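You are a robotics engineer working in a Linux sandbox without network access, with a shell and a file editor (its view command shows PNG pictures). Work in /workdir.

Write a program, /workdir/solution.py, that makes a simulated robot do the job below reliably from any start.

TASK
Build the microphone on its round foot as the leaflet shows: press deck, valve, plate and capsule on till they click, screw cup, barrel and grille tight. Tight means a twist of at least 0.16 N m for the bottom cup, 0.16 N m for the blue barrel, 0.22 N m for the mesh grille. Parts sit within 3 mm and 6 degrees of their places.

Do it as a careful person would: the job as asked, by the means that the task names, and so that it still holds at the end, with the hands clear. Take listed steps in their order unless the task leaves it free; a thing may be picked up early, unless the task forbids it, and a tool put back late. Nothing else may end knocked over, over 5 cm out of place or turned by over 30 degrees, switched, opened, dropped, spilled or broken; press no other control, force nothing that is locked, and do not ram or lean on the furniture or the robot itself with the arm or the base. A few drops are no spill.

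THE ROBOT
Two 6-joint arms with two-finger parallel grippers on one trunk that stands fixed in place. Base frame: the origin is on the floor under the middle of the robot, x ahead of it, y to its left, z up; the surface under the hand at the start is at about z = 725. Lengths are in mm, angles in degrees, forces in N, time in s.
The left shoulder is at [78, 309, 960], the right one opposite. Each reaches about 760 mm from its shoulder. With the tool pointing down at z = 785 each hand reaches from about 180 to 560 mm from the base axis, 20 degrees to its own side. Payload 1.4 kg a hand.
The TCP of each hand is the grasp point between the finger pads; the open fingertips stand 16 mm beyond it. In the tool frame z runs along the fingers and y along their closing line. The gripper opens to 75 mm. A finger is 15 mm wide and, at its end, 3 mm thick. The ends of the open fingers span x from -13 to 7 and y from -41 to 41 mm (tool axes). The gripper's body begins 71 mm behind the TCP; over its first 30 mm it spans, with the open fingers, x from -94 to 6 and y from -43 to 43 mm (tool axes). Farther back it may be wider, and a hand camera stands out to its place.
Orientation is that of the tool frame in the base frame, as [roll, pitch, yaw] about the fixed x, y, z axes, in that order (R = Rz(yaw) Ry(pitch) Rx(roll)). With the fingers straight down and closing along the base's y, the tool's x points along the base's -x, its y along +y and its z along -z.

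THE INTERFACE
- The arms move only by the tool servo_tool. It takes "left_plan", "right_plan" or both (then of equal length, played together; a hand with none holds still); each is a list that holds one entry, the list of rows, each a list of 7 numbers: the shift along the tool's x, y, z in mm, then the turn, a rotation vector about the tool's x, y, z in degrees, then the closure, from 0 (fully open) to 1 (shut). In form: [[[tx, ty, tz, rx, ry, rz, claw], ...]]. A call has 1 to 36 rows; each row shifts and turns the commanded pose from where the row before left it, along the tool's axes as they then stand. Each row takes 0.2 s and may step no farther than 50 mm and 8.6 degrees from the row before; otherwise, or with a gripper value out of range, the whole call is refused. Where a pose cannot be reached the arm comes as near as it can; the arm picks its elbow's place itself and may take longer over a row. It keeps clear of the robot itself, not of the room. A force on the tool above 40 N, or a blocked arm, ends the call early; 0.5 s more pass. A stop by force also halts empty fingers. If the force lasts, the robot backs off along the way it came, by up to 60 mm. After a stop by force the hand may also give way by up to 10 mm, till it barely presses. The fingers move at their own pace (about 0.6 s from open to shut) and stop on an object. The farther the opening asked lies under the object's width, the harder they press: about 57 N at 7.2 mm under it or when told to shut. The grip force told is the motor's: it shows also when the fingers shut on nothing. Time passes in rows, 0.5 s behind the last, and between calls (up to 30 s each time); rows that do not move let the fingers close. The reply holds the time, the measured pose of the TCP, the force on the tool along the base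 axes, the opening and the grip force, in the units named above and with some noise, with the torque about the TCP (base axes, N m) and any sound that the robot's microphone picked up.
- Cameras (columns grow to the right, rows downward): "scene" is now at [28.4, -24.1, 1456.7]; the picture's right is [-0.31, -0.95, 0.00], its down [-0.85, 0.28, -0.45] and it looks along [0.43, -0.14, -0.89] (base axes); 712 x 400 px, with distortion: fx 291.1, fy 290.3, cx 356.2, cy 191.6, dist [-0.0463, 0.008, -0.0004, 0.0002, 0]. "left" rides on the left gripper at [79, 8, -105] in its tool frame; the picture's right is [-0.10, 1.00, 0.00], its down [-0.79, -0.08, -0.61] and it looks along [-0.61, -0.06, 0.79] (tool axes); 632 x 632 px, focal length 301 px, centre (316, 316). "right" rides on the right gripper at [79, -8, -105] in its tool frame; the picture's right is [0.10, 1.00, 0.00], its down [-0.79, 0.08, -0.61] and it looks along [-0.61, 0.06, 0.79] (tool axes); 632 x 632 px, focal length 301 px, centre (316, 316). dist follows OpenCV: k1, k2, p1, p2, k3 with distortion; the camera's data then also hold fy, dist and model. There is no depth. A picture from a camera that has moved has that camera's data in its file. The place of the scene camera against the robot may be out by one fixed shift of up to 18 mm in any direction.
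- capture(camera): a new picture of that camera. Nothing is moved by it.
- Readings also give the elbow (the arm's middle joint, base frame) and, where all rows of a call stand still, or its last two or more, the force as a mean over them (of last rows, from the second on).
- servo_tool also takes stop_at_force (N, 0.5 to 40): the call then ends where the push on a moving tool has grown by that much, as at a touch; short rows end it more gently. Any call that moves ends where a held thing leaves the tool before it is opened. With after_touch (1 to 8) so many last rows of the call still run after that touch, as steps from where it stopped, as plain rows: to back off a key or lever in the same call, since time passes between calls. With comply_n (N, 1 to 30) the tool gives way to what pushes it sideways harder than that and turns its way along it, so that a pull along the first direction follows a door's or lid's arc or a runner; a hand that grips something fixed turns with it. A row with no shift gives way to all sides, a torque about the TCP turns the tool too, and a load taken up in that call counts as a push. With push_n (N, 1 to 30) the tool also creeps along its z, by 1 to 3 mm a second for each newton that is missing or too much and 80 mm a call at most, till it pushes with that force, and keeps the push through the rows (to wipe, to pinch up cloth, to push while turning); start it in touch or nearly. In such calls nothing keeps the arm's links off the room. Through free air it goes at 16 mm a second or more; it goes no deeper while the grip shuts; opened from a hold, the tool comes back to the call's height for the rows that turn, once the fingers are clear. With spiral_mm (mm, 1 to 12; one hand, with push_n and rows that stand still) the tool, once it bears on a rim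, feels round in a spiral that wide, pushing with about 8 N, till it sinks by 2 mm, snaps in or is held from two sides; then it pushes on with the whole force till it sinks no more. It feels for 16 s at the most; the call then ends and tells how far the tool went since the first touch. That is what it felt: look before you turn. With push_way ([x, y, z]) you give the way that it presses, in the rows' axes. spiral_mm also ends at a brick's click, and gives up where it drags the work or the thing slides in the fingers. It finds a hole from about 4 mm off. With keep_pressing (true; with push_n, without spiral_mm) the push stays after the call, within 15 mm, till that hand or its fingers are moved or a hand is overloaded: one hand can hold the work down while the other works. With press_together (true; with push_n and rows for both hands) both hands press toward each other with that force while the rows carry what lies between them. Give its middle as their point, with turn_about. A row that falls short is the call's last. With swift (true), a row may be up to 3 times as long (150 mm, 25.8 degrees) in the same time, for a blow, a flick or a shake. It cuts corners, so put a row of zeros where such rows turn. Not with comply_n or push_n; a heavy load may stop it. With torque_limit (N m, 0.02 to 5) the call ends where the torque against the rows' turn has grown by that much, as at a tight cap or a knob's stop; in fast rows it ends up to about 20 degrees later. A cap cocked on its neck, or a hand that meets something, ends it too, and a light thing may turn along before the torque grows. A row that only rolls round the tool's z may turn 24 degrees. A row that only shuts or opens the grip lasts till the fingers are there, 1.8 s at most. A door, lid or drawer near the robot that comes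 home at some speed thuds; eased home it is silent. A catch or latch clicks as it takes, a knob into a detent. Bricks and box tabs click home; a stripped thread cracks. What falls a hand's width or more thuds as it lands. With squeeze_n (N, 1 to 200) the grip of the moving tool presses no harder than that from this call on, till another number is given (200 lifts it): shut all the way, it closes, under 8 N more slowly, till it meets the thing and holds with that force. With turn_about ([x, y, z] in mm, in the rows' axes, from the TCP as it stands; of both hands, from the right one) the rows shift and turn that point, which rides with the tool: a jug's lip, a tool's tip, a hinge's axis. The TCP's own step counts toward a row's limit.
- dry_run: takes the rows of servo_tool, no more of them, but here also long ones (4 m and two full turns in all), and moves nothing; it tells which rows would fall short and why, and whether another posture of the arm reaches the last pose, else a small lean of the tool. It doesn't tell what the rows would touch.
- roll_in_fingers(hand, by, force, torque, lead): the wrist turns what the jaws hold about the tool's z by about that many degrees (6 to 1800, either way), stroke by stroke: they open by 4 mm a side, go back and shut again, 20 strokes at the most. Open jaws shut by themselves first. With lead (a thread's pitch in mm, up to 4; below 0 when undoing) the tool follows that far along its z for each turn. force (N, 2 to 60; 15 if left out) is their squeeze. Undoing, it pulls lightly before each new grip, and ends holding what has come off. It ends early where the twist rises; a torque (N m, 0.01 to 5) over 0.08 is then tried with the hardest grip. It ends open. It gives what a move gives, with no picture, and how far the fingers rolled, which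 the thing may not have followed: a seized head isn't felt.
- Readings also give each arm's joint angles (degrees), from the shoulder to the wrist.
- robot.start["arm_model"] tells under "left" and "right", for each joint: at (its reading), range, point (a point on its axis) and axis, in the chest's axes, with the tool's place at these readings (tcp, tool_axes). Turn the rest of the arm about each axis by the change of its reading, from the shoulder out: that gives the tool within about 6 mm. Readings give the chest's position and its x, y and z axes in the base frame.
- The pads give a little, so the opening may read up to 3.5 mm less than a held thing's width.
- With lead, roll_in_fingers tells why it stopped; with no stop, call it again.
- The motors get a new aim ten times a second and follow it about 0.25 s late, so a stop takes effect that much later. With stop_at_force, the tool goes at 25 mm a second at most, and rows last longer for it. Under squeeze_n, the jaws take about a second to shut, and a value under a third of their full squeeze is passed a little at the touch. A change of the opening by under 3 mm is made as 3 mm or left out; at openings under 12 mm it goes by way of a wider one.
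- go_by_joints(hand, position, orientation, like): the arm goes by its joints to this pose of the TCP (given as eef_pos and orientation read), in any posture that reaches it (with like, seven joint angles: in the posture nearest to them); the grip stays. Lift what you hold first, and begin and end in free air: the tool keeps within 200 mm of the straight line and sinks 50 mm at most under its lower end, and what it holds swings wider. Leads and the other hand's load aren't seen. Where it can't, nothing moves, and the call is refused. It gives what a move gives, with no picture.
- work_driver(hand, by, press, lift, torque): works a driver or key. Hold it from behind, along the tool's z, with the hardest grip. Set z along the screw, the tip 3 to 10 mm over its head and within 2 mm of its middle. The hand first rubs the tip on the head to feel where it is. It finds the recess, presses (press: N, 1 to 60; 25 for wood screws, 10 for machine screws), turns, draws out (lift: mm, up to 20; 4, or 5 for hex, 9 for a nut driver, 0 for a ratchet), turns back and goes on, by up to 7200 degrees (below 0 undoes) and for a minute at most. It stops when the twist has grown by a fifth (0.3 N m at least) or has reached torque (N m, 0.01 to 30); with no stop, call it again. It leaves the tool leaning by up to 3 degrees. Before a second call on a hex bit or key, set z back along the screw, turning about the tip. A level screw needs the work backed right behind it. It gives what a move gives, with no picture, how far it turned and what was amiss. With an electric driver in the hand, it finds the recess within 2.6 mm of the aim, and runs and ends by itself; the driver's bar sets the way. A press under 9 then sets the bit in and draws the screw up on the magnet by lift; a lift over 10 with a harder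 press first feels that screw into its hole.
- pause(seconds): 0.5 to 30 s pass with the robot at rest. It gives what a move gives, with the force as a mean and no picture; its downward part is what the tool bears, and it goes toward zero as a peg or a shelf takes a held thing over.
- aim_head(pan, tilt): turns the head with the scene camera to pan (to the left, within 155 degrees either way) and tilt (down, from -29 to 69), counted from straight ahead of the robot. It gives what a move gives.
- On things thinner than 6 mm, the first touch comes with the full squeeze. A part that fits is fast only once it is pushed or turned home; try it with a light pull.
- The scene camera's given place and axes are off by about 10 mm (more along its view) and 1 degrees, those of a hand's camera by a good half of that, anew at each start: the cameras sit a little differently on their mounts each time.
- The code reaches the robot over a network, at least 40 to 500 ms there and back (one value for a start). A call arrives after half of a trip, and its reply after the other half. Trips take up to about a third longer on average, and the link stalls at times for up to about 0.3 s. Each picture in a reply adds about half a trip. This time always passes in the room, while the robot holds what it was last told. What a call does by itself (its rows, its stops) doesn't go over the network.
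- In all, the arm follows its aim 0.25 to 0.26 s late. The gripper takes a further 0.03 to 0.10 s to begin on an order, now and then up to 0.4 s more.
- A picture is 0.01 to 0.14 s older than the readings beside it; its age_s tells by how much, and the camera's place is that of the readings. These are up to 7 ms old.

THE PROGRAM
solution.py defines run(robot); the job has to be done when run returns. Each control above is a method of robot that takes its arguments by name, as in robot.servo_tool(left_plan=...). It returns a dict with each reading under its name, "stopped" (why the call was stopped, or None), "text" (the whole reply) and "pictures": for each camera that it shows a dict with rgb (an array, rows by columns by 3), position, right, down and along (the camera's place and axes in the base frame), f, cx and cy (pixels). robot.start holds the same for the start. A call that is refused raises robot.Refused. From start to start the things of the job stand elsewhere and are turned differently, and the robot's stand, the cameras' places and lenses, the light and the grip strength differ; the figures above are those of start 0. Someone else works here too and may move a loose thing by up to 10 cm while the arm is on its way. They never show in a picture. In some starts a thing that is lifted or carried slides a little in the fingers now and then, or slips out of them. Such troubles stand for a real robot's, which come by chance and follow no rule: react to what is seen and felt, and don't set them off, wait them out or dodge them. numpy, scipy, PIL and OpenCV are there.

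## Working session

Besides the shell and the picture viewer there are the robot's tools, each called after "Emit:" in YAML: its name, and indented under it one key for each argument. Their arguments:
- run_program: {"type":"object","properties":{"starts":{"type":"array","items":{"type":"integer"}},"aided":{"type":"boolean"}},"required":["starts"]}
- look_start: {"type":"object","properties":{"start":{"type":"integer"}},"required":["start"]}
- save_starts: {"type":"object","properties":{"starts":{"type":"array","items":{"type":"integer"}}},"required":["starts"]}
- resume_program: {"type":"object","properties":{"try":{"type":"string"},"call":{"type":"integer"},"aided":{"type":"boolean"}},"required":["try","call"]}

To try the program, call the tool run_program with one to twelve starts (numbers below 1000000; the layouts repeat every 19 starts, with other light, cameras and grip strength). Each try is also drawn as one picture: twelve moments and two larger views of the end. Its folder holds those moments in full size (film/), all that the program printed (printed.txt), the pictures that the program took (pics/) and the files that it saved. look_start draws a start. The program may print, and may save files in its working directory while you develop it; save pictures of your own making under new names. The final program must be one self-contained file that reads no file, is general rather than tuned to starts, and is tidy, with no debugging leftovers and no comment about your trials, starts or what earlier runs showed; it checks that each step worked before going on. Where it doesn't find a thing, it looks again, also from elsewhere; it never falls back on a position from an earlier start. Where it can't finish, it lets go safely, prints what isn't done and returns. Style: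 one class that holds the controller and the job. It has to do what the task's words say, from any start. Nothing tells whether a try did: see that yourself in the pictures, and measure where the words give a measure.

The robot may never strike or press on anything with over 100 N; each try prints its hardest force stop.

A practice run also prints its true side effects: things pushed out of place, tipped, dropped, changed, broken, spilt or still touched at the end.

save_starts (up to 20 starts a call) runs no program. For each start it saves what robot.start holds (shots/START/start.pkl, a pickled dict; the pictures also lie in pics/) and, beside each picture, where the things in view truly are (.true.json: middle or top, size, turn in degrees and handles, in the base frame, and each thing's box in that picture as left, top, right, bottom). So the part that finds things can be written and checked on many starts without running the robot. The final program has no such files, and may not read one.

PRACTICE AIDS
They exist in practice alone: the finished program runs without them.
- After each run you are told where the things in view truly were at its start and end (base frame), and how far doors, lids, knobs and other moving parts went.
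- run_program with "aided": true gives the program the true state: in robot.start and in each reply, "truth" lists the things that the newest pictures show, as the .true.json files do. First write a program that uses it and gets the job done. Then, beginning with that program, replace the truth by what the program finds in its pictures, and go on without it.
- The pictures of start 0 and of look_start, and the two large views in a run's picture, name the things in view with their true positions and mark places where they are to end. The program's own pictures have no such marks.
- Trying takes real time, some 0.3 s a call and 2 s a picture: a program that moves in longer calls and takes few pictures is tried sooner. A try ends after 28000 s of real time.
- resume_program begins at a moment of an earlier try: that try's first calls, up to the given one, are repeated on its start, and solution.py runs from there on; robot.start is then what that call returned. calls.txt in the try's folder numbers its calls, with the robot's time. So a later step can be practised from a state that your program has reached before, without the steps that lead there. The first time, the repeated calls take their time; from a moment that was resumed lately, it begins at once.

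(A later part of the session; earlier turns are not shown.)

```bash
cd /workdir; cat src/a_geo.py src/b_solid.py src/c_parts.py
```

```text
"""Builds the valve microphone on its round foot, as the leaflet shows.

The hand cameras find the parts by fitting edge models of them. The same fits feed a Kalman filter
that learns how far the arms and cameras truly are from their readings. Grasps and paths are
searched against the same models. Lengths are in mm, angles in degrees, forces in N.
"""
from functools import lru_cache
from types import SimpleNamespace as Record

import cv2
import numpy as np
from scipy.spatial import ConvexHull
from scipy.spatial.transform import Rotation

HANDS = ("left", "right")
OTHER = {"left": "right", "right": "left"}
UP = np.array([0.0, 0.0, 1.0])
DOWN = np.diag([-1.0, 1.0, -1.0])
RAD = np.pi / 180
TABLE_Z = 725.0


# ---------------------------------------------------------------- geometry

def length(v):
    return np.linalg.norm(v, axis=-1)


def unit(v):
    return v / (length(v)[..., None] + 1e-12)


def skew(v):
    return np.array([[0, -v[2], v[1]], [v[2], 0, -v[0]], [-v[1], v[0], 0]])


def turn(axis, degrees):
    K = skew(np.eye(3)["xyz".index(axis)] if isinstance(axis, str) else unit(axis))
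    angle = np.asarray(degrees, float)[..., None, None] * RAD
    return np.eye(3) + np.sin(angle) * K + (1 - np.cos(angle)) * (K @ K)


def frame(R=np.eye(3), p=(0, 0, 0)):
    T = np.zeros(np.broadcast_shapes(np.shape(R)[:-2], np.shape(p)[:-1]) + (4, 4))
    T[..., :3, :3], T[..., :3, 3], T[..., 3, 3] = R, p, 1
    return T


def rise(height):
    return frame(p=np.multiply.outer(height, UP))


def spin(degrees):
    return frame(turn("z", degrees))


def inv(T):
    back = np.swapaxes(T[..., :3, :3], -1, -2)
    return frame(back, -(back @ T[..., :3, 3:])[..., 0])


def apply(T, points):
    if np.ndim(points) == 1:
        return T[..., :3, :3] @ points + T[..., :3, 3]
    return points @ np.swapaxes(T[..., :3, :3], -1, -2) + T[..., None, :3, 3]


def nudge(x):
    """The pose change given by a shift and a rotation vector."""
    return frame(cv2.Rodrigues(np.array(x[3:6], float))[0], x[:3])


def gap(T0, T1):
    """The shift and rotation vector, in base axes, that lead from T0 to T1."""
    return np.r_[T1[:3, 3] - T0[:3, 3], Rotation.from_matrix(T1[:3, :3] @ T0[:3, :3].T).as_rotvec()]


def blend(T0, T1, share):
    d = np.multiply.outer(share, gap(T0, T1))
    return frame(Rotation.from_rotvec(d[..., 3:]).as_matrix() @ T0[:3, :3], T0[:3, 3] + d[..., :3])


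def adjoint(T):
    """Takes a small motion given in the frame T to the outer frame."""
    R = T[:3, :3]
    return np.block([[R, skew(T[:3, 3]) @ R], [np.zeros((3, 3)), R]])


def lean(a, b=UP):
    return np.degrees(np.arccos(np.clip((unit(a) * unit(b)).sum(-1), -1, 1)))


def swing(a, b):
    """The smallest rotation that takes direction a to direction b."""
    return turn(np.cross(a, b) + [1e-9, 0, 0], lean(a, b))


def heading(v):
    return np.degrees(np.arctan2(v[..., 1], v[..., 0]))


def spread(shift, angle):
    """A pose covariance from the standard deviations of its shifts and angles."""
    return np.diag(np.r_[np.broadcast_to(shift, 3), np.broadcast_to(angle, 3) * RAD] ** 2)


# ---------------------------------------------------------------- the arms

SHOULDERS = {"left": np.array([60.0, 300, 960]), "right": np.array([60.0, -300, 960])}
LINKS = np.array([(0, 0, 0), (20, 0, 0), (0, 0, 264), (245, 0, 60), (74, 0, 0), (0, 0, 0)], float)
AXES = "zyyyzx"
FLANGE = frame(turn("y", 90), (166.3, 0, -44))
LIMITS = np.array([(-140, -88, -88, -88, -88, -118), (140, 118, 85, 88, 88, 118)], float)
DEAD_BAND = np.array([0.27, 0.6, 0.65, 0.6, 0.6, 0.5])
STIFFNESS = np.array([80, 80, 80, 10, 10, 10]) * 1000 * RAD
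DRIFT = spread(0.4, 0.1)
MOUNTS = {"left": nudge(np.r_[79, 8, -105, np.radians([-28.43, -31.37, 91.83])]),
          "right": nudge(np.r_[79, -8, -105, np.radians([-30.58, -27.78, 81.13])])}


def link_frames(hand, q):
    """The frames of the six links and of the tool."""
    frames = [frame(p=SHOULDERS[hand])]
    for i, axis in enumerate(AXES):
        frames.append(frames[-1] @ frame(turn(axis, q[..., i]), LINKS[i]))
    return frames[1:] + [frames[-1] @ FLANGE]


def forward(hand, q):
    return link_frames(hand, q)[-1]


def inverse(hand, T):
    """The joint angles for a tool pose; NaN where it is out of reach."""
    W = T @ inv(FLANGE)
    wrist = W[..., :3, 3] - SHOULDERS[hand]
    R = turn("z", -heading(wrist)) @ W[..., :3, :3]
    pitch = np.arctan2(-R[..., 2, 0], R[..., 0, 0])
    out = length(wrist[..., :2]) - LINKS[1, 0] - LINKS[4, 0] * np.cos(pitch)
    up = wrist[..., 2] + LINKS[4, 0] * np.sin(pitch)
    upper, fore = length(LINKS[2:4])
    bend = (out ** 2 + up ** 2 - upper ** 2 - fore ** 2) / (2 * upper * fore)
    bend = np.arccos(np.where(np.abs(bend) < 1, bend, np.nan))
    shoulder = np.arctan2(out, up) - np.arctan2(fore * np.sin(bend), upper + fore * np.cos(bend))
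    elbow = bend - np.arctan2(LINKS[3, 0], LINKS[3, 2])
    return np.degrees(np.stack([heading(wrist) * RAD, shoulder, elbow, pitch - shoulder - elbow,
                                np.arcsin(np.clip(R[..., 1, 0], -1, 1)),
                                np.arctan2(-R[..., 1, 2], R[..., 1, 1])], -1))


def twists(hand, q):
    """The tool's motion about the base origin for one radian of each joint, joint by joint."""
    frames = link_frames(hand, q)
    axes = np.stack([T[..., :3, "xyz".index(a)] for T, a in zip(frames, AXES)], -2)
    points = np.stack([T[..., :3, 3] for T in frames[:6]], -2)
    return np.concatenate([np.cross(points, axes), axes], -1)


def joint_torques(hand, q, point, force):
    """The torques, in N mm, with which the joints exert a force at a point given in tool axes."""
    moment = np.cross(apply(forward(hand, q), np.asarray(point, float)), force)
    wrench = np.concatenate(np.broadcast_arrays(force, moment), -1)
    return (twists(hand, q) @ wrench[..., None])[..., 0]


def sag_levers(hand, q):
    """The lever of the hand's own weight about each joint, in units of 100 mm."""
    return joint_torques(hand, q, (-35, 0, -90), -UP) / 100


def joint_room(q):
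    """How many degrees the joints are from their nearest limit."""
    return np.nan_to_num(np.minimum(q - LIMITS[0], LIMITS[1] - q).min(-1), nan=-90)


def tool_pose(hand, point, yaw=0, tilt=0):
    """A tool pose that is yawed from the line to the shoulder, then tilted forward from straight down."""
    away = heading(np.asarray(point, float) - SHOULDERS[hand])
    return frame(turn("z", away + yaw) @ turn("y", -np.asarray(tilt)) @ DOWN, point)


def fill(corners, step):
    """Postures along straight joint moves between the corners."""
    pieces = [np.linspace(a, b, int(np.abs(b - a).max() / step) + 2)[1:] for a, b in zip(corners, corners[1:])]
    return np.vstack([corners[0], *pieces])


def paced(hand, path, step):
    """One posture of a path for each row: about a step apart, with a soft start and stop."""
    moves = length(np.diff(forward(hand, path)[:, :3, 3], axis=0))
    turns = np.diff(path, axis=0) @ [[1, 0, 0], [0, 1, 0], [0, 1, 0], [0, 1, 0], [0, 0, 1], [-1, 0, 0]]
    effort = np.maximum(np.maximum(moves / step, length(turns) / 7.5), np.abs(np.diff(path, axis=0)).max(1) / 9)
    gone = np.cumsum(np.r_[0, effort + 1e-6])
    speeds = np.r_[0.5, np.ones(int(gone[-1])), 0.5, 0.2]
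    return np.c_[[np.interp(np.cumsum(speeds) / speeds.sum() * gone[-1], gone, joint) for joint in path.T]].T


REST = {hand: inverse(hand, tool_pose(hand, (300, SHOULDERS[hand][1] * 1.25, 960), tilt=5)) for hand in HANDS}
ARMS_APART = 35
WORK_ROOM = 105
STROKE = 150
SURVEY = [(370, 270, 0), (530, 230, 15), (480, 50, 15), (340, 90, 0)]


# ---------------------------------------------------------------- solid models

CELL = 0.25


def lathe(profile, pose=np.eye(4), clear=False):
    """A turned body. Its profile lists radius, height and how well a crease there shows."""
    corners = np.array([(*v, 1)[:3] for v in profile], float)
    steps = np.roll(corners[:, :2], -1, 0) - corners[:, :2]
    normals = unit(steps[:, ::-1] * [1, -1])
    rings, sides = [], []
    for k, corner in enumerate(corners):
        if corner[0] > 0:
            n = int(np.clip(corner[0] * 4, 12, 140))
            angles = (np.arange(n) + 0.37 * k) * 2 * np.pi / n
            rings.append(np.c_[angles, np.tile([*corner, *normals[k - 1], *normals[k]], (n, 1))])
        if normals[k, 0] > 0.05:
            n = max(1, int(length(steps[k]) / 1.6))
            along = np.outer((np.arange(n) + 0.5) / n, steps[k])
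            sides.append(np.c_[corner[:2] + along, np.tile(normals[k], (n, 1))])
    radius, low, high = corners[:, 0].max(), corners[:, 1].min(), corners[:, 1].max()
    inside = np.zeros((int((high - low + 16) / CELL), int((radius + 8) / CELL)), np.uint8)
    polygon = np.round((corners[:, :2] - [0, low - 8]) / CELL * 16 - 8).astype(np.int32)
    cv2.fillPoly(inside, [polygon], 1, shift=4)
    field = (cv2.distanceTransform(1 - inside, cv2.DIST_L2, 5) - cv2.distanceTransform(inside, cv2.DIST_L2, 5))
    return Record(planes=None, pose=pose, back=inv(pose), rings=np.vstack(rings), sides=np.vstack(sides),
                  field=(field + inside) * CELL, low=low - 8, clear=clear, shows=True,
                  middle=apply(pose, UP * (low + high) / 2), radius=np.hypot(radius, (high - low) / 2))


def convex(corners, crease=1.0, shows=True, step=1.6):
    """The convex body spanned by the corners. One that doesn't show only hides what lies behind it."""
    corners = np.array(corners, float)
    hull = ConvexHull(corners)
    edges = []
    for i, j in ((i, j) for i, near in enumerate(hull.neighbors) for j in near if i < j):
        a, b = corners[np.intersect1d(hull.simplices[i], hull.simplices[j])]
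        angle, n = lean(hull.equations[i, :3], hull.equations[j, :3]), max(1, int(length(b - a) / step))
        if angle > 0.5:
            points = a + np.outer((np.arange(n) + 0.5) / n, b - a)
            edges.append(np.c_[points, np.tile([*unit(b - a), i, j, crease * (angle > 30)], (n, 1))])
    middle = (corners.min(0) + corners.max(0)) / 2
    return Record(planes=hull.equations, edges=np.vstack(edges), clear=False, shows=shows,
                  middle=middle, radius=length(corners - middle).max())


def box(xs, ys, zs, **options):
    return convex([(x, y, z) for x in xs for y in ys for z in zs], **options)


def body_distance(body, points):
    """The distance of points from a body, below zero inside it."""
    if body.planes is not None:
        return (points @ body.planes[:, :3].T + body.planes[:, 3]).max(-1)
    local = points @ body.back[:3, :3].T + body.back[:3, 3]
    row, column = (local[..., 2] - body.low) / CELL, np.hypot(local[..., 0], local[..., 1]) / CELL
    i, j = np.clip(row, 0, len(body.field) - 1), np.minimum(column, body.field.shape[1] - 1)
    return body.field[i.astype(int), j.astype(int)] + np.hypot(row - i, column - j) * CELL


def body_edges(body, eye):
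    """The points, directions and weights of the creases and contours that a body turns to the eye."""
    if body.planes is not None:
        facing = body.planes[:, :3] @ eye + body.planes[:, 3] > 0
        first, second = facing[body.edges[:, 6:8].astype(int)].T
        return body.edges[:, :3], body.edges[:, 3:6], np.where(first != second, 1, first * body.edges[:, 8])
    x, y, height = apply(body.back, eye)
    angle, r, z, crease, r0, z0, r1, z1 = body.rings.T
    c, s = np.cos(angle), np.sin(angle)
    out = x * c + y * s - r
    first, second = r0 * out + z0 * (height - z) > 0, r1 * out + z1 * (height - z) > 0
    edges = [np.c_[r * c, r * s, z, -s, c, 0 * s, np.where(first != second, 1, first * crease)]]
    r, z, nr, nz = body.sides.T
    grazing = (nr * r + nz * (z - height)) / (nr * np.hypot(x, y) + 1e-9)
    for side in (-1, 1):
        angle = np.arctan2(y, x) + side * np.arccos(np.clip(grazing, -1, 1))
        c, s = np.cos(angle), np.sin(angle)
        edges.append(np.c_[r * c, r * s, z, -nz * c, -nz * s, nr, np.abs(grazing) < 1])
    edges = np.vstack(edges)
    return apply(body.pose, edges[:, :3]), edges[:, 3:6] @ body.pose[:3, :3].T, edges[:, 6]


def hidden(shape, points, eye):
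    """Which points the bodies of a shape hide from the eye."""
    rays, result = unit(eye - points), np.zeros(len(points), bool)
    for body in shape:
        nearest = ((body.middle - points) * rays).sum(1)
        chord = body.radius ** 2 - ((points + nearest[:, None] * rays - body.middle) ** 2).sum(1)
        k = np.flatnonzero((chord > 0) & (nearest > -body.radius) & ~result)
        if body.clear or not len(k):
            continue
        if body.planes is not None:
            slope = rays[k] @ body.planes[:, :3].T + 1e-9
            meet = -(points[k] @ body.planes[:, :3].T + body.planes[:, 3] + 0.15) / slope
            leave = np.minimum(np.where(slope > 0, meet, np.inf).min(1), length(eye - points[k]))
            result[k] = np.where(slope < 0, meet, 0).max(1).clip(0) < leave
        else:
            enter, leave = (nearest[k] - np.sqrt(chord[k])).clip(0), nearest[k] + np.sqrt(chord[k])
            ahead = enter[:, None] + np.outer(leave - enter, np.linspace(0.06, 1, 40) ** 1.6)
            result[k] = body_distance(body, points[k, None] + ahead[..., None] * rays[k, None]).min(1) < -0.2
    return result


def outline(shape, eye):
    """The edges of a shape that can be seen from the eye."""
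    points, directions, weights = map(np.concatenate, zip(*(body_edges(b, eye) for b in shape if b.shows)))
    k = np.flatnonzero(weights > 0)
    k = k[~hidden(shape, points[k], eye)]
    return points[k], directions[k], weights[k]


# ---------------------------------------------------------------- the things of the job

ROUND = ("foot", "cup", "transformer", "valve", "barrel", "plate", "ring", "grille", "windscreen")

SHAPES = {
    "board": [box((-150, 150), (-340, 340), (11.9, 12), crease=0, step=6),
              box((-150, 150), (-340, 340), (0, 11.9), shows=False, step=60)],
    "foot": [lathe([(0, 0), (60, 0), (62, 2, 0), (62, 7, .5), (52.3, 14.3, .3), (8, 19.7, .2), (8, 34.8, .2),
                    (12.6, 34.8), (12.6, 40.4), (4.6, 40.4, .3), (4.6, 47.5, .3), (3.5, 49), (0, 49)])],
    "cup": [lathe([(0, 0), (16, 0), (23.5, 5.3), (23.5, 18), (19.8, 18, .5), (19.8, 27, .3), (19.3, 28),
                   (15.4, 28), (14.7, 27, .3), (14.7, 18), (0, 18)])],
    "transformer": [lathe([(0, 0), (13.2, 0), (13.9, .8, 0), (13.9, 12.1), (13.9, 18.3), (13.9, 21, .3),
                           (13, 22, .5), (0, 22)])],
    "deck": [lathe([(0, 0), (19.4, 0), (19.4, 15.3), (0, 15.3)]),
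             lathe([(5.3, 15.3), (9, 15.3), (9, 22.3), (5.8, 22.3)], frame(p=(0, -8, 0))),
             *(box((s * 10.2, s * 15.2), (4.2, 12.4), (15.3, 29.5), crease=.5) for s in (-1, 1))],
    "valve": [lathe([(0, 5.1), (8.9, 5.1), (8.9, 34.2, 0), (6.2, 37.5, 0), (1.6, 39.4, 0), (1.2, 42, 0), (0, 42)],
                    clear=True),
              lathe([(0, 10), (7.4, 10), (7.4, 10.9), (4.5, 10.9, .3), (4.5, 27.3, .3), (7.4, 27.3), (7.4, 28.2),
                     (0, 28.2)])],
    "card": [box((-12, 12), (-.8, .8), (0, 60)), box((-5, 5), (-4, 4), (18, 26), crease=.5)],
    "barrel": [lathe([(21.5, 0), (23.5, 0), (23.5, 3.1), (23.5, 5.2), (23.5, 84), (23.5, 86), (23.5, 90.5),
                      (20.5, 90.5), (19.7, 108), (16.7, 108), (16.7, 100), (21.5, 88)])],
    "plate": [lathe([(0, 0), (15.1, 0), (15.1, 5.6), (19.4, 5.6), (19.4, 14.5), (2.7, 14.5), (2.7, 21.5, .5),
                     (2, 23, .5), (0, 23)])],
    "capsule": [lathe([(3.4, 0), (8.8, 0), (8.8, 10.6), (3.4, 10.6)]),
                lathe([(0, -5), (14.9, -5), (14.9, 5), (0, 5)], frame(turn("x", 90), (0, 0, 25)))],
    "ring": [lathe([(22, 0), (24.4, 0), (24.9, .6, 0), (24.9, 8.4, .3), (24.4, 9, .5), (22, 9, .5),
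                    (21.3, 8.4, .3), (21.3, .6, 0)])],
    "grille": [lathe([(21.6, 0), (23.5, 0), (23.5, 12.4), (23.2, 52.4), (23.5, 56), (20.9, 59.9, 0),
                      (13.9, 64.2, 0), (6, 65.7, 0), (0, 66), (0, 12.7), (21.6, 12.7)])],
    "windscreen": [lathe([(23, 0), (30, 0), (30, 47, 0), (27.8, 53.8), (0, 53.8), (0, 45), (23, 45)])],
}


def part(width, grips, slant, on=None, seat=(0, 0, 0), entry=0, over=0, joint="drop", push=4, squeeze=200):
    """How a part is handled.

    grips: height on its axis and tool z of the pinch, best first. slant: the most that the tool may stand
    off its axis. seat: its place in the frame of the part that it goes on. entry, over: how far above the
    seat it first meets the work, and is clear of it. push: the force that takes it home."""
    return Record(**locals())


PARTS = {
    "foot": part(25.2, [(37.6, 3)], 50),
    "cup": part(47, [(12, 8), (13, 10.5)], 0, "foot", (0, 0, 40.4), 8.6, 9, "screw"),
    "transformer": part(27.8, [(17, 11), (19, 11), (12, 8)], 40, "cup", (0, 0, 18), 10, 10),
    "deck": part(38.8, [(8.5, 9.5), (10.5, 10.5), (11.5, 11.5)], 25, "cup", (0, 0, 28), 12, 12, "click", 25),
    "valve": part(17.8, [(26, 6), (24, 10), (24, 11.7)], 70, "deck", (0, -8, 15.3), 7, 15, "click", 20, 30),
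    "card": part(1.6, [(54, 8)], 20, "deck", (0, 8.3, 15.3), 14.2, 42),
    "barrel": part(47, [(76, 2), (66, 2), (54, 2)], 0, "cup", (0, 0, 18), 10, 86, "screw"),
    "plate": part(38.8, [(11.5, 11.5), (12.5, 12.5), (10, 9)], 15, "barrel", (0, 0, 102.4), 5.6, 6, "click", 25),
    "capsule": part(29.8, [(25, 7), (25, 11.5), (25, 13.5)], 90, "plate", (0, 0, 14.5), 8.5, 9, "click", 20),
    "ring": part(49.8, [(5.5, 12), (7, 12.5), (8, 13)], 25, "barrel", (0, 0, 90.5), 17.5, 67),
    "grille": part(47, [(30, 3), (40, 3)], 0, "barrel", (0, 0, 99.5), 8.5, 58, "screw"),
    "windscreen": part(60, [(24, 3), (34, 3)], 20, "grille", (0, 0, 21), 45, 45, "drop", 8, 15),
}

# Sections of a finger: tool z, far and near tool x, thickness.
FINGER = [(16, -5.95, 5.95, 2.76), (-11.1, -26.2, 6.2, 7.5), (-45, -47.3, 7.1, 21.1)]


@lru_cache(maxsize=64)
def gripper(width):
    """The fingers at an opening, and what else of the hand can hide things."""
    bodies = [convex([(x, side * (width / 2 + y), z) for z, far, near, thick in FINGER[k:k + 2]
                      for x, y in ((far, 0), (near, 0), (near, thick), (far, thick / 3))], crease=0)
              for side in (-1, 1) for k in (0, 1)]
    for body in bodies:
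        body.edges = body.edges[(np.abs(body.edges[:, 5]) > 0.1) | (body.edges[:, 2] > 15)]
    roots = [box((-80, 10), (s * width / 2, s * (width / 2 + 26)), (-72, -44), shows=False) for s in (-1, 1)]
    return bodies + roots + [box((-94, 10), (-48, 48), (-200, -54), shows=False)]


# Balls that cover a finger (x, y from its pad, z, radius) and the rest of the hand, camera included.
FINGER_BALLS = np.array([(x, r, z, r) for z, far, r in ((14.6, -5.5, 1.4), (9, -9, 2), (2, -14, 2.6), (-8, -20, 3.6),
                                                        (-22, -29, 6), (-38, -42, 9), (-56, -78, 12))
                         for x in np.linspace(far, 6.5 - r, 3 + (z < -50))])
HAND_BALLS = np.array([*((x, y, -86, 18) for x in (-78, -44, -10) for y in (-28, 0, 28)),
                       *((x, 0, -64, 9) for x in (-72, -48, -24, -2)),
                       (-44, 0, -120, 35), (-44, 0, -166, 42), (84, 0, -111, 21), (50, 0, -128, 9), (15, 0, -143, 9)])
ARM_BALLS = [(1, (0, 0, 130), 45), (2, (0, 0, 0), 55), (2, (80, 0, 55), 42), (2, (160, 0, 60), 40),
             (3, (0, 0, 0), 42), (3, (70, 0, 60), 42)]

# What stands around the board: the robot's own platform and mast, the leaflet, and the clutter on both sides.
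SURROUNDINGS = [box((-200, 178), (-420, 420), (600, 895)), box((-60, 50), (-45, 45), (895, 1500)),
                box((745, 900), (-400, 400), (600, 1050)), box((330, 760), (350, 700), (600, 800)),
                box((330, 760), (-700, -392), (600, 756))]


def model(shape):
    """A shape with points spread over its surface and a ball that holds it."""
    points = []
    for body in shape:
        if body.planes is None:
            angle, r, z = body.rings[:, :3].T
            points.append(apply(body.pose, np.c_[r * np.cos(angle), r * np.sin(angle), z]))
            points += [apply(body.pose @ spin(a), np.insert(body.sides[::3, :2], 1, 0, 1)) for a in range(0, 360, 45)]
        else:
            points.append(body.edges[:, :3])
    points = np.vstack(points)
    middle = (points.min(0) + points.max(0)) / 2
    return Record(shape=shape, middle=middle, radius=length(points - middle).max(), height=points[:, 2].max(),
                  skin=points[np.unique(np.round(points / 6), axis=0, return_index=True)[1]])


def shape_distance(shape, points, limit):
    """The distances of points from a shape, as far as they are under the limit."""
    result = np.full(points.shape[:-1], float(limit))
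    for body in shape:
        near = ((points - body.middle) ** 2).sum(-1) < (body.radius + limit) ** 2
        result[near] = np.minimum(result[near], body_distance(body, points[near]))
    return result
```

```bash
cd /workdir; cat src/d_vision.py src/m_est.py
```

```text
# ---------------------------------------------------------------- matching models to pictures

def make_view(rgb, focal, centre):
    smooth = cv2.GaussianBlur(rgb.astype(np.float32), (0, 0), 0.7)
    gx, gy = cv2.Scharr(smooth, -1, 1, 0) / 32, cv2.Scharr(smooth, -1, 0, 1) / 32
    grain = np.percentile(length(gx[::5, ::5]), 30)
    return Record(rgb=rgb, focal=focal, centre=centre, gx=gx, gy=gy, floor=max(3, 4 * grain) ** 2, maps=None)


def blueness(rgb):
    red, _, blue = np.moveaxis(rgb.astype(np.float32), -1, 0)
    return (blue - red) / (blue + red + 30)


def blue_view(view, shrink):
    """A smaller copy of a view that shows only where the board's blue ends."""
    blue = cv2.blur(blueness(view.rgb), (3, 3))
    blue = (blue / np.median(np.r_[blue[blue > 0.03], 0.2])).clip(0.15, 0.6) * 160
    grey = cv2.resize(blue.astype(np.float32), None, fx=1 / shrink, fy=1 / shrink, interpolation=cv2.INTER_AREA)
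    small = make_view(np.dstack([grey] * 3), view.focal / shrink, (view.centre + 0.5) / shrink - 0.5)
    small.floor = 150
    return Record(**{**vars(view), **vars(small)})


def project(view, points):
    return view.centre + view.focal * points[..., :2] / np.maximum(points[..., 2:], 1)


def in_picture(view, points):
    return (points[..., 2] > 30) & (np.abs(project(view, points) - view.centre) < view.centre - 5).all(-1)


def edge_normals(points, directions):
    along = unit(directions[..., :2] * points[..., 2:] - points[..., :2] * directions[..., 2:])
    return along[..., ::-1] * [-1, 1]


def edge_maps(view):
    """For each of eight directions, how much more edge there is at a pixel than around it."""
    if view.maps is None:
        xx, xy, yy = ((a * b).sum(2) for a, b in ((view.gx, view.gx), (view.gx, view.gy), (view.gy, view.gy)))
        maps = []
        for angle in np.arange(8) * np.pi / 8:
            c, s = np.float32(np.cos(angle)), np.float32(np.sin(angle))
            across = c * c * xx + 2 * c * s * xy + s * s * yy
            strength = across / (across + np.float32(1.5 * view.floor) + 6 * (xx + yy - across))
            maps.append(cv2.GaussianBlur(strength, (0, 0), 1.2) - cv2.blur(strength, (17, 17)))
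        view.maps = np.array(maps)
    return view.maps


def map_scores(view, pixels, normals):
    maps = edge_maps(view)
    way = np.round(np.arctan2(normals[..., 1], normals[..., 0]) * 8 / np.pi).astype(int) % 8
    u, v = np.moveaxis(np.clip(pixels + 0.5, 0, 2 * view.centre).astype(int), -1, 0)
    return maps[way, v, u]


def edge_marks(view, pixels, normals, reach):
    """The offsets and strengths of the clearest picture edges along each normal."""
    offsets = np.arange(-reach, reach + 0.1, 0.5)
    at = (pixels[:, None] + offsets[:, None] * normals[:, None]).astype(np.float32)
    gx, gy = (cv2.remap(g, at, None, cv2.INTER_CUBIC) for g in (view.gx, view.gy))
    nx, ny = normals[:, None, :1], normals[:, None, 1:]
    across, along = length(gx * nx + gy * ny).astype(np.float32), length(gy * nx - gx * ny)[:, 1:-1]
    before, peak, after = across[:, :-2], across[:, 1:-1], across[:, 2:]
    strength = peak ** 2 / (peak ** 2 + view.floor + 4 * along ** 2) * ((peak >= before) & (peak > after))
    strength *= np.sqrt(peak / (cv2.dilate(across, np.ones((1, 13), np.uint8))[:, 1:-1] + 1e-6))
    offsets = offsets[1:-1] + (0.25 * (before - after) / np.minimum(before - 2 * peak + after, -1e-6)).clip(-1, 1)
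    best = np.argsort(-strength, 1)[:, :4]
    return np.take_along_axis(offsets, best, 1), np.take_along_axis(strength, best, 1)


def visible_edges(view, shape, pose, blockers):
    """The outline of a shape at a pose in the camera's frame, less what the blockers hide."""
    points, directions, weights = outline(shape, inv(pose)[:3, 3])
    k = np.flatnonzero(in_picture(view, apply(pose, points)))
    for other, other_pose in blockers:
        back = inv(other_pose)
        k = k[~hidden(other, apply(back @ pose, points[k]), back[:3, 3])]
    return points[k], directions[k], weights[k]


def pixel_slopes(view, pose, points, normals):
    """How far the points' pixels move along the normals for a small motion of their shape."""
    seen = apply(pose, points)
    slopes = view.focal / seen[:, 2:] * np.c_[normals, -(normals * seen[:, :2]).sum(1) / seen[:, 2]] @ pose[:3, :3]
    return np.c_[slopes, np.cross(points, slopes)]


def coarse_shift(view, pose, prior, points, directions, weights):
    """The likeliest motion of a shape that moves its whole outline onto the picture's edges."""
    slopes = pixel_slopes(view, pose, np.tile(points.mean(0), (2, 1)), np.eye(2))
    doubt = slopes @ prior @ slopes.T + np.eye(2)
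    reach = min(int(3.5 * np.sqrt(doubt.diagonal().max())), 45)
    shifts = np.mgrid[-reach:reach + 1, -reach:reach + 1].reshape(2, -1).T
    k = slice(None, None, len(points) // 120 + 1)
    seen = apply(pose, points[k])
    normals = edge_normals(seen, directions[k] @ pose[:3, :3].T)
    scores = map_scores(view, project(view, seen) + shifts[:, None], normals) @ weights[k] / weights[k].sum()
    scores -= 0.004 * (shifts @ np.linalg.inv(doubt) * shifts).sum(1)
    return prior @ slopes.T @ np.linalg.solve(doubt, shifts[scores.argmax()])


def match(view, shape, pose, prior, blockers=(), blurs=(2.5, 1.5, 1.0, 0.8)):
    """Fits a shape near a pose in the camera's frame; None if too little of it is in view."""
    points, directions, weights = visible_edges(view, shape, pose, blockers)
    if weights.sum() < 15:
        return None
    x, firmness = coarse_shift(view, pose, prior, points, directions, weights), np.linalg.inv(prior)
    for stage, blur in enumerate(blurs):
        moved = pose @ nudge(x)
        if stage % 2 == 0:
            points, directions, weights = visible_edges(view, shape, moved, blockers)
            if weights.sum() < 15:
                return None
        seen = apply(moved, points)
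        normals = edge_normals(seen, directions @ moved[:3, :3].T)
        offsets, strengths = edge_marks(view, project(view, seen), normals, int(2.5 * blur + 2))
        slopes, start = pixel_slopes(view, moved, points, normals), x
        trust = weights * np.minimum(1, 80 / seen[:, 2]) / (0.5 * blur) ** 2
        for _ in range(4):
            misses = offsets - (slopes @ (x - start))[:, None]
            pulls = strengths * np.exp(-0.5 * (misses / blur) ** 2)
            share = trust / (pulls.sum(1) + 0.12)
            information = slopes.T * (share * pulls.sum(1)) @ slopes
            x = x + np.linalg.solve(information + firmness, slopes.T @ (share * (pulls * misses).sum(1)) - firmness @ x)
    return Record(x=x, information=information, score=pulls.max(1) @ weights / weights.sum(),
                  size=weights.sum(), surprise=x @ firmness @ x)


def model_doubt(pose, points):
    """The covariance that flaws of the model and the lens leave in a fit of these points."""
    middle, eye = points.mean(0), inv(pose)[:3, 3]
    distance, extent = length(eye - middle), np.sqrt(points.var(0).sum())
    flaw = 0.1 + distance / 2000
    to_shape = adjoint(frame(swing(UP, eye - middle), middle))
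    return to_shape @ spread(flaw * np.array([1, 1, distance / extent]), 1.5 * flaw / extent / RAD) @ to_shape.T


def level_spread(pose, middle, shift, angle):
    """A covariance given along the base axes about a point of a thing, in the thing's own frame."""
    to_shape = adjoint(frame(pose[:3, :3].T, middle))
    return to_shape @ spread(shift, angle) @ to_shape.T


class MicrophoneBuilder:
    """The controller of both arms, and the job."""

    def __init__(self, robot):
        self.robot = robot
        self.arms = {hand: Record(slot=30 * k, errors=np.zeros((5, 6)), q=None, way=np.zeros(6), bias=np.zeros(6),
                                  closure=0.0, held=None, load=0.0, load_point=(0, 0, 0), in_step=False)
                     for k, hand in enumerate(HANDS)}
        self.fitted = []
        self.start_filter()
        self.read(robot.start)
        for arm in self.arms.values():
            arm.aim = arm.q

    # ------------------------------------------------------------ where the arms and things truly are

    def start_filter(self):
        """Each arm's errors: its base, joint zeros, joint sag, camera mount and what changes with the posture.

        Together they leave the TCP near its reading over the table; the left arm fixes the base frame."""
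        sigmas = []
        for free in (0.001, 1):
            sigmas += [25, 25, 15, *(RAD * np.array([0.7, 0.7, free])), 0.6 * free, 0.7, 0.9, 2.8, 2.3, 2.3,
                       0.001, 0.05, 0.1, 0.5, 0.5, 0.3, 5, 5, 5, *[0.65 * RAD] * 3, *np.sqrt(DRIFT.diagonal())]
        self.things, self.cov = {}, np.diag(np.square(sigmas))
        for hand, sigma in zip(HANDS, ([0.5, 0.5, 3.5], [4.5, 7, 3.5])):
            T = tool_pose(hand, (400, SHOULDERS[hand][1] / 2, 785))
            rows = (adjoint(inv(frame(p=T[:3, 3]))) @ self.tool_rows(hand, inverse(hand, T)))[:3]
            self.correct(rows, np.diag(np.power(sigma, -2.0)), np.zeros(3))

    def read(self, reply):
        self.reply = reply
        for hand, arm in self.arms.items():
            T = frame(Rotation.from_euler("xyz", reply[hand + "_orientation"], degrees=True).as_matrix(),
                      reply[hand + "_eef_pos"])
            q = inverse(hand, T)
            if arm.q is not None:
                self.fade_drift(hand, np.exp(-np.abs(q - arm.q).max() / 15))
            arm.q, arm.width, arm.force = q, reply[hand + "_gripper_width"], np.array(reply[hand + "_force"])

    def fade_drift(self, hand, kept):
        arm = self.arms[hand]
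        k = slice(arm.slot + 24, arm.slot + 30)
        arm.errors[4] *= kept
        self.cov[k] *= kept
        self.cov[:, k] *= kept
        self.cov[k, k] += (1 - kept ** 2) * DRIFT

    def base(self, hand):
        return frame(p=SHOULDERS[hand]) @ nudge(self.arms[hand].errors[0]) @ frame(p=-SHOULDERS[hand])

    def bent(self, hand, q):
        """By how much the links stand off the joint readings."""
        arm = self.arms[hand]
        return arm.errors[1] + arm.errors[2] * sag_levers(hand, q) * (1 + max(arm.load, 0) / 10)

    def tool(self, hand, q=None):
        q = self.arms[hand].q if q is None else q
        return self.base(hand) @ forward(hand, q + self.bent(hand, q)) @ nudge(self.arms[hand].errors[4])

    def joints_for(self, hand, T):
        """The joint readings at which the tool truly has the pose T."""
        errors = self.arms[hand].errors
        q = inverse(hand, inv(self.base(hand)) @ T @ inv(nudge(errors[4])))
        return q - self.bent(hand, q - errors[1])

    def pose(self, name):
        if name in HANDS:
            return self.tool(name)
        thing = self.things[name]
        return self.pose(thing.holder) @ thing.pose if thing.holder else thing.pose

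    def middle(self, name):
        return apply(self.pose(name), self.things[name].middle)

    def camera(self, view):
        return self.tool(view.hand, view.q[view.hand]) @ MOUNTS[view.hand] @ nudge(self.arms[view.hand].errors[3])

    def tool_rows(self, hand, q):
        """How the tool's true pose depends on the filter's state."""
        rows, k = np.zeros((6, len(self.cov))), self.arms[hand].slot
        joints = twists(hand, q + self.bent(hand, q)).T * RAD
        rows[:, k:k + 18] = np.hstack([adjoint(frame(p=SHOULDERS[hand])), joints, joints * sag_levers(hand, q)])
        rows[:, k + 24:k + 30] = adjoint(self.tool(hand, q))
        return rows

    def pose_rows(self, name, q):
        """How the pose of a thing or hand depends on the filter's state."""
        if name in HANDS:
            return self.tool_rows(name, q[name])
        thing = self.things[name]
        rows = self.pose_rows(thing.holder, q) if thing.holder else np.zeros((6, len(self.cov)))
        rows[:, thing.slot:thing.slot + 6] += adjoint(self.pose(name))
        return rows

    def set_thing(self, name, pose, covariance, holder=None):
        """Starts the estimate of a thing afresh, in the frame of what holds it: a hand, the foot or nothing."""
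        if name not in self.things:
            self.things[name] = Record(slot=len(self.cov), **vars(model(SHAPES[name])))
            self.cov = np.pad(self.cov, (0, 6))
        thing = self.things[name]
        thing.pose, thing.holder, thing.lost = pose, holder, False
        self.cov[thing.slot:thing.slot + 6] = self.cov[:, thing.slot:thing.slot + 6] = 0
        self.add_doubt(name, covariance)

    def add_doubt(self, name, covariance):
        k = slice(self.things[name].slot, self.things[name].slot + 6)
        counts = np.array([1, 1, 1, 1, 1, name not in ROUND])
        self.cov[k, k] += covariance * np.outer(counts, counts)

    def correct(self, rows, information, pull):
        """A Kalman update, in information form, from a measurement of the rows."""
        shared = self.cov @ rows.T
        gain = shared @ np.linalg.inv(np.eye(len(rows)) + information @ rows @ shared)
        step = gain @ pull
        self.cov -= gain @ information @ shared.T
        self.cov = (self.cov + self.cov.T) / 2
        for arm in self.arms.values():
            arm.errors += step[arm.slot:arm.slot + 30].reshape(5, 6)
        for thing in self.things.values():
            thing.pose = thing.pose @ nudge(step[thing.slot:thing.slot + 6])

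    # ------------------------------------------------------------ looking

    def view_of(self, hand, picture):
        view = make_view(picture["rgb"], picture["f"], np.array([picture["cx"], picture["cy"]]) - 0.5)
        view.hand, view.q = hand, {h: arm.q for h, arm in self.arms.items()}
        view.grippers = {h: gripper(arm.width) for h, arm in self.arms.items()}
        return view

    def photograph(self, hand):
        return self.view_of(hand, self.robot.capture(camera=hand)["pictures"][hand])

    def blockers(self, view, name):
        """All that may stand in front of a thing, with poses in the camera's frame."""
        back = inv(self.camera(view))
        return ([(view.grippers[h], back @ self.tool(h, view.q[h])) for h in HANDS if h != name]
                + [(t.shape, back @ self.pose(n)) for n, t in self.things.items()
                   if n not in (name, "board") and not t.lost])

    def observe(self, view, name, least=0.3):
        """Matches a thing, or the camera's own fingers, and learns from a good match.

        Gives True for a good match, False for a bad one, and None if the thing is out of view."""
        camera, k = self.camera(view), self.arms[view.hand].slot
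        rows = self.pose_rows(name, view.q) - self.pose_rows(view.hand, view.q)
        rows[:, k + 18:k + 24] -= adjoint(camera)
        if name in HANDS:
            shape, pose = view.grippers[name], self.tool(name, view.q[name])
        else:
            shape, pose = self.things[name].shape, self.pose(name)
        rows, seen = adjoint(inv(pose)) @ rows, inv(camera) @ pose
        blockers = self.blockers(view, name)
        points = visible_edges(view, shape, seen, blockers)[0]
        if len(points) < 20:
            return None
        floor = model_doubt(seen, points)
        prior = rows @ self.cov @ rows.T + floor
        found = view.last = match(view, shape, seen, prior, blockers)
        if found is None:
            return None
        if found.score < least or found.surprise > 25:
            return False
        soften = np.linalg.inv(np.eye(6) + found.information @ floor)
        self.correct(rows, soften @ found.information, soften @ (found.information + np.linalg.inv(prior)) @ found.x)
        return True

    def revisit(self, view):
        """Makes an earlier picture usable: what changes with the posture is unknown for it."""
        self.fade_drift(view.hand, 0)
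        return view

    def pixels_of(self, view, points):
        """The pixels of points given in the base frame, and whether the camera sees them past its own hand."""
        back = inv(self.camera(view))
        seen, own = apply(back, points), back @ self.tool(view.hand, view.q[view.hand])
        free = in_picture(view, seen)
        free[free] = ~hidden(view.grippers[view.hand], apply(inv(own), seen[free]), inv(own)[:3, 3])
        return np.clip(project(view, seen) + 0.5, 0, 2 * view.centre).astype(int), free

    def find_board(self, views):
        """Finds the blue board, whose long edges give the first calibration of both arms."""
        grid = np.stack(np.meshgrid(np.arange(200, 850, 5), np.arange(-550, 500, 5), TABLE_Z, indexing="ij"), -1)
        votes = np.zeros(grid.shape[:2])
        for view in views:
            pixels, free = self.pixels_of(view, grid.reshape(-1, 3))
            votes += (np.tanh(blueness(view.rgb)[pixels[:, 1], pixels[:, 0]] / 0.07) * free).reshape(votes.shape)
        fits = cv2.blur(np.tanh(votes), (136, 60), borderType=cv2.BORDER_CONSTANT)
        if fits.max() < 0.4:
            return False
        pose = frame(p=grid.reshape(-1, 3)[fits.argmax()])
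        for shrink in (4, 2, 1):
            self.start_filter()
            self.set_thing("board", pose, spread([15, 15, 0], [0, 0, 1.5]))
            for view in views:
                if shrink == 4:
                    self.observe(self.revisit(view), view.hand)
                self.observe(self.revisit(blue_view(view, shrink)), "board")
            pose = self.things["board"].pose
        for view in views:
            self.observe(self.revisit(view), view.hand)
        return True
```

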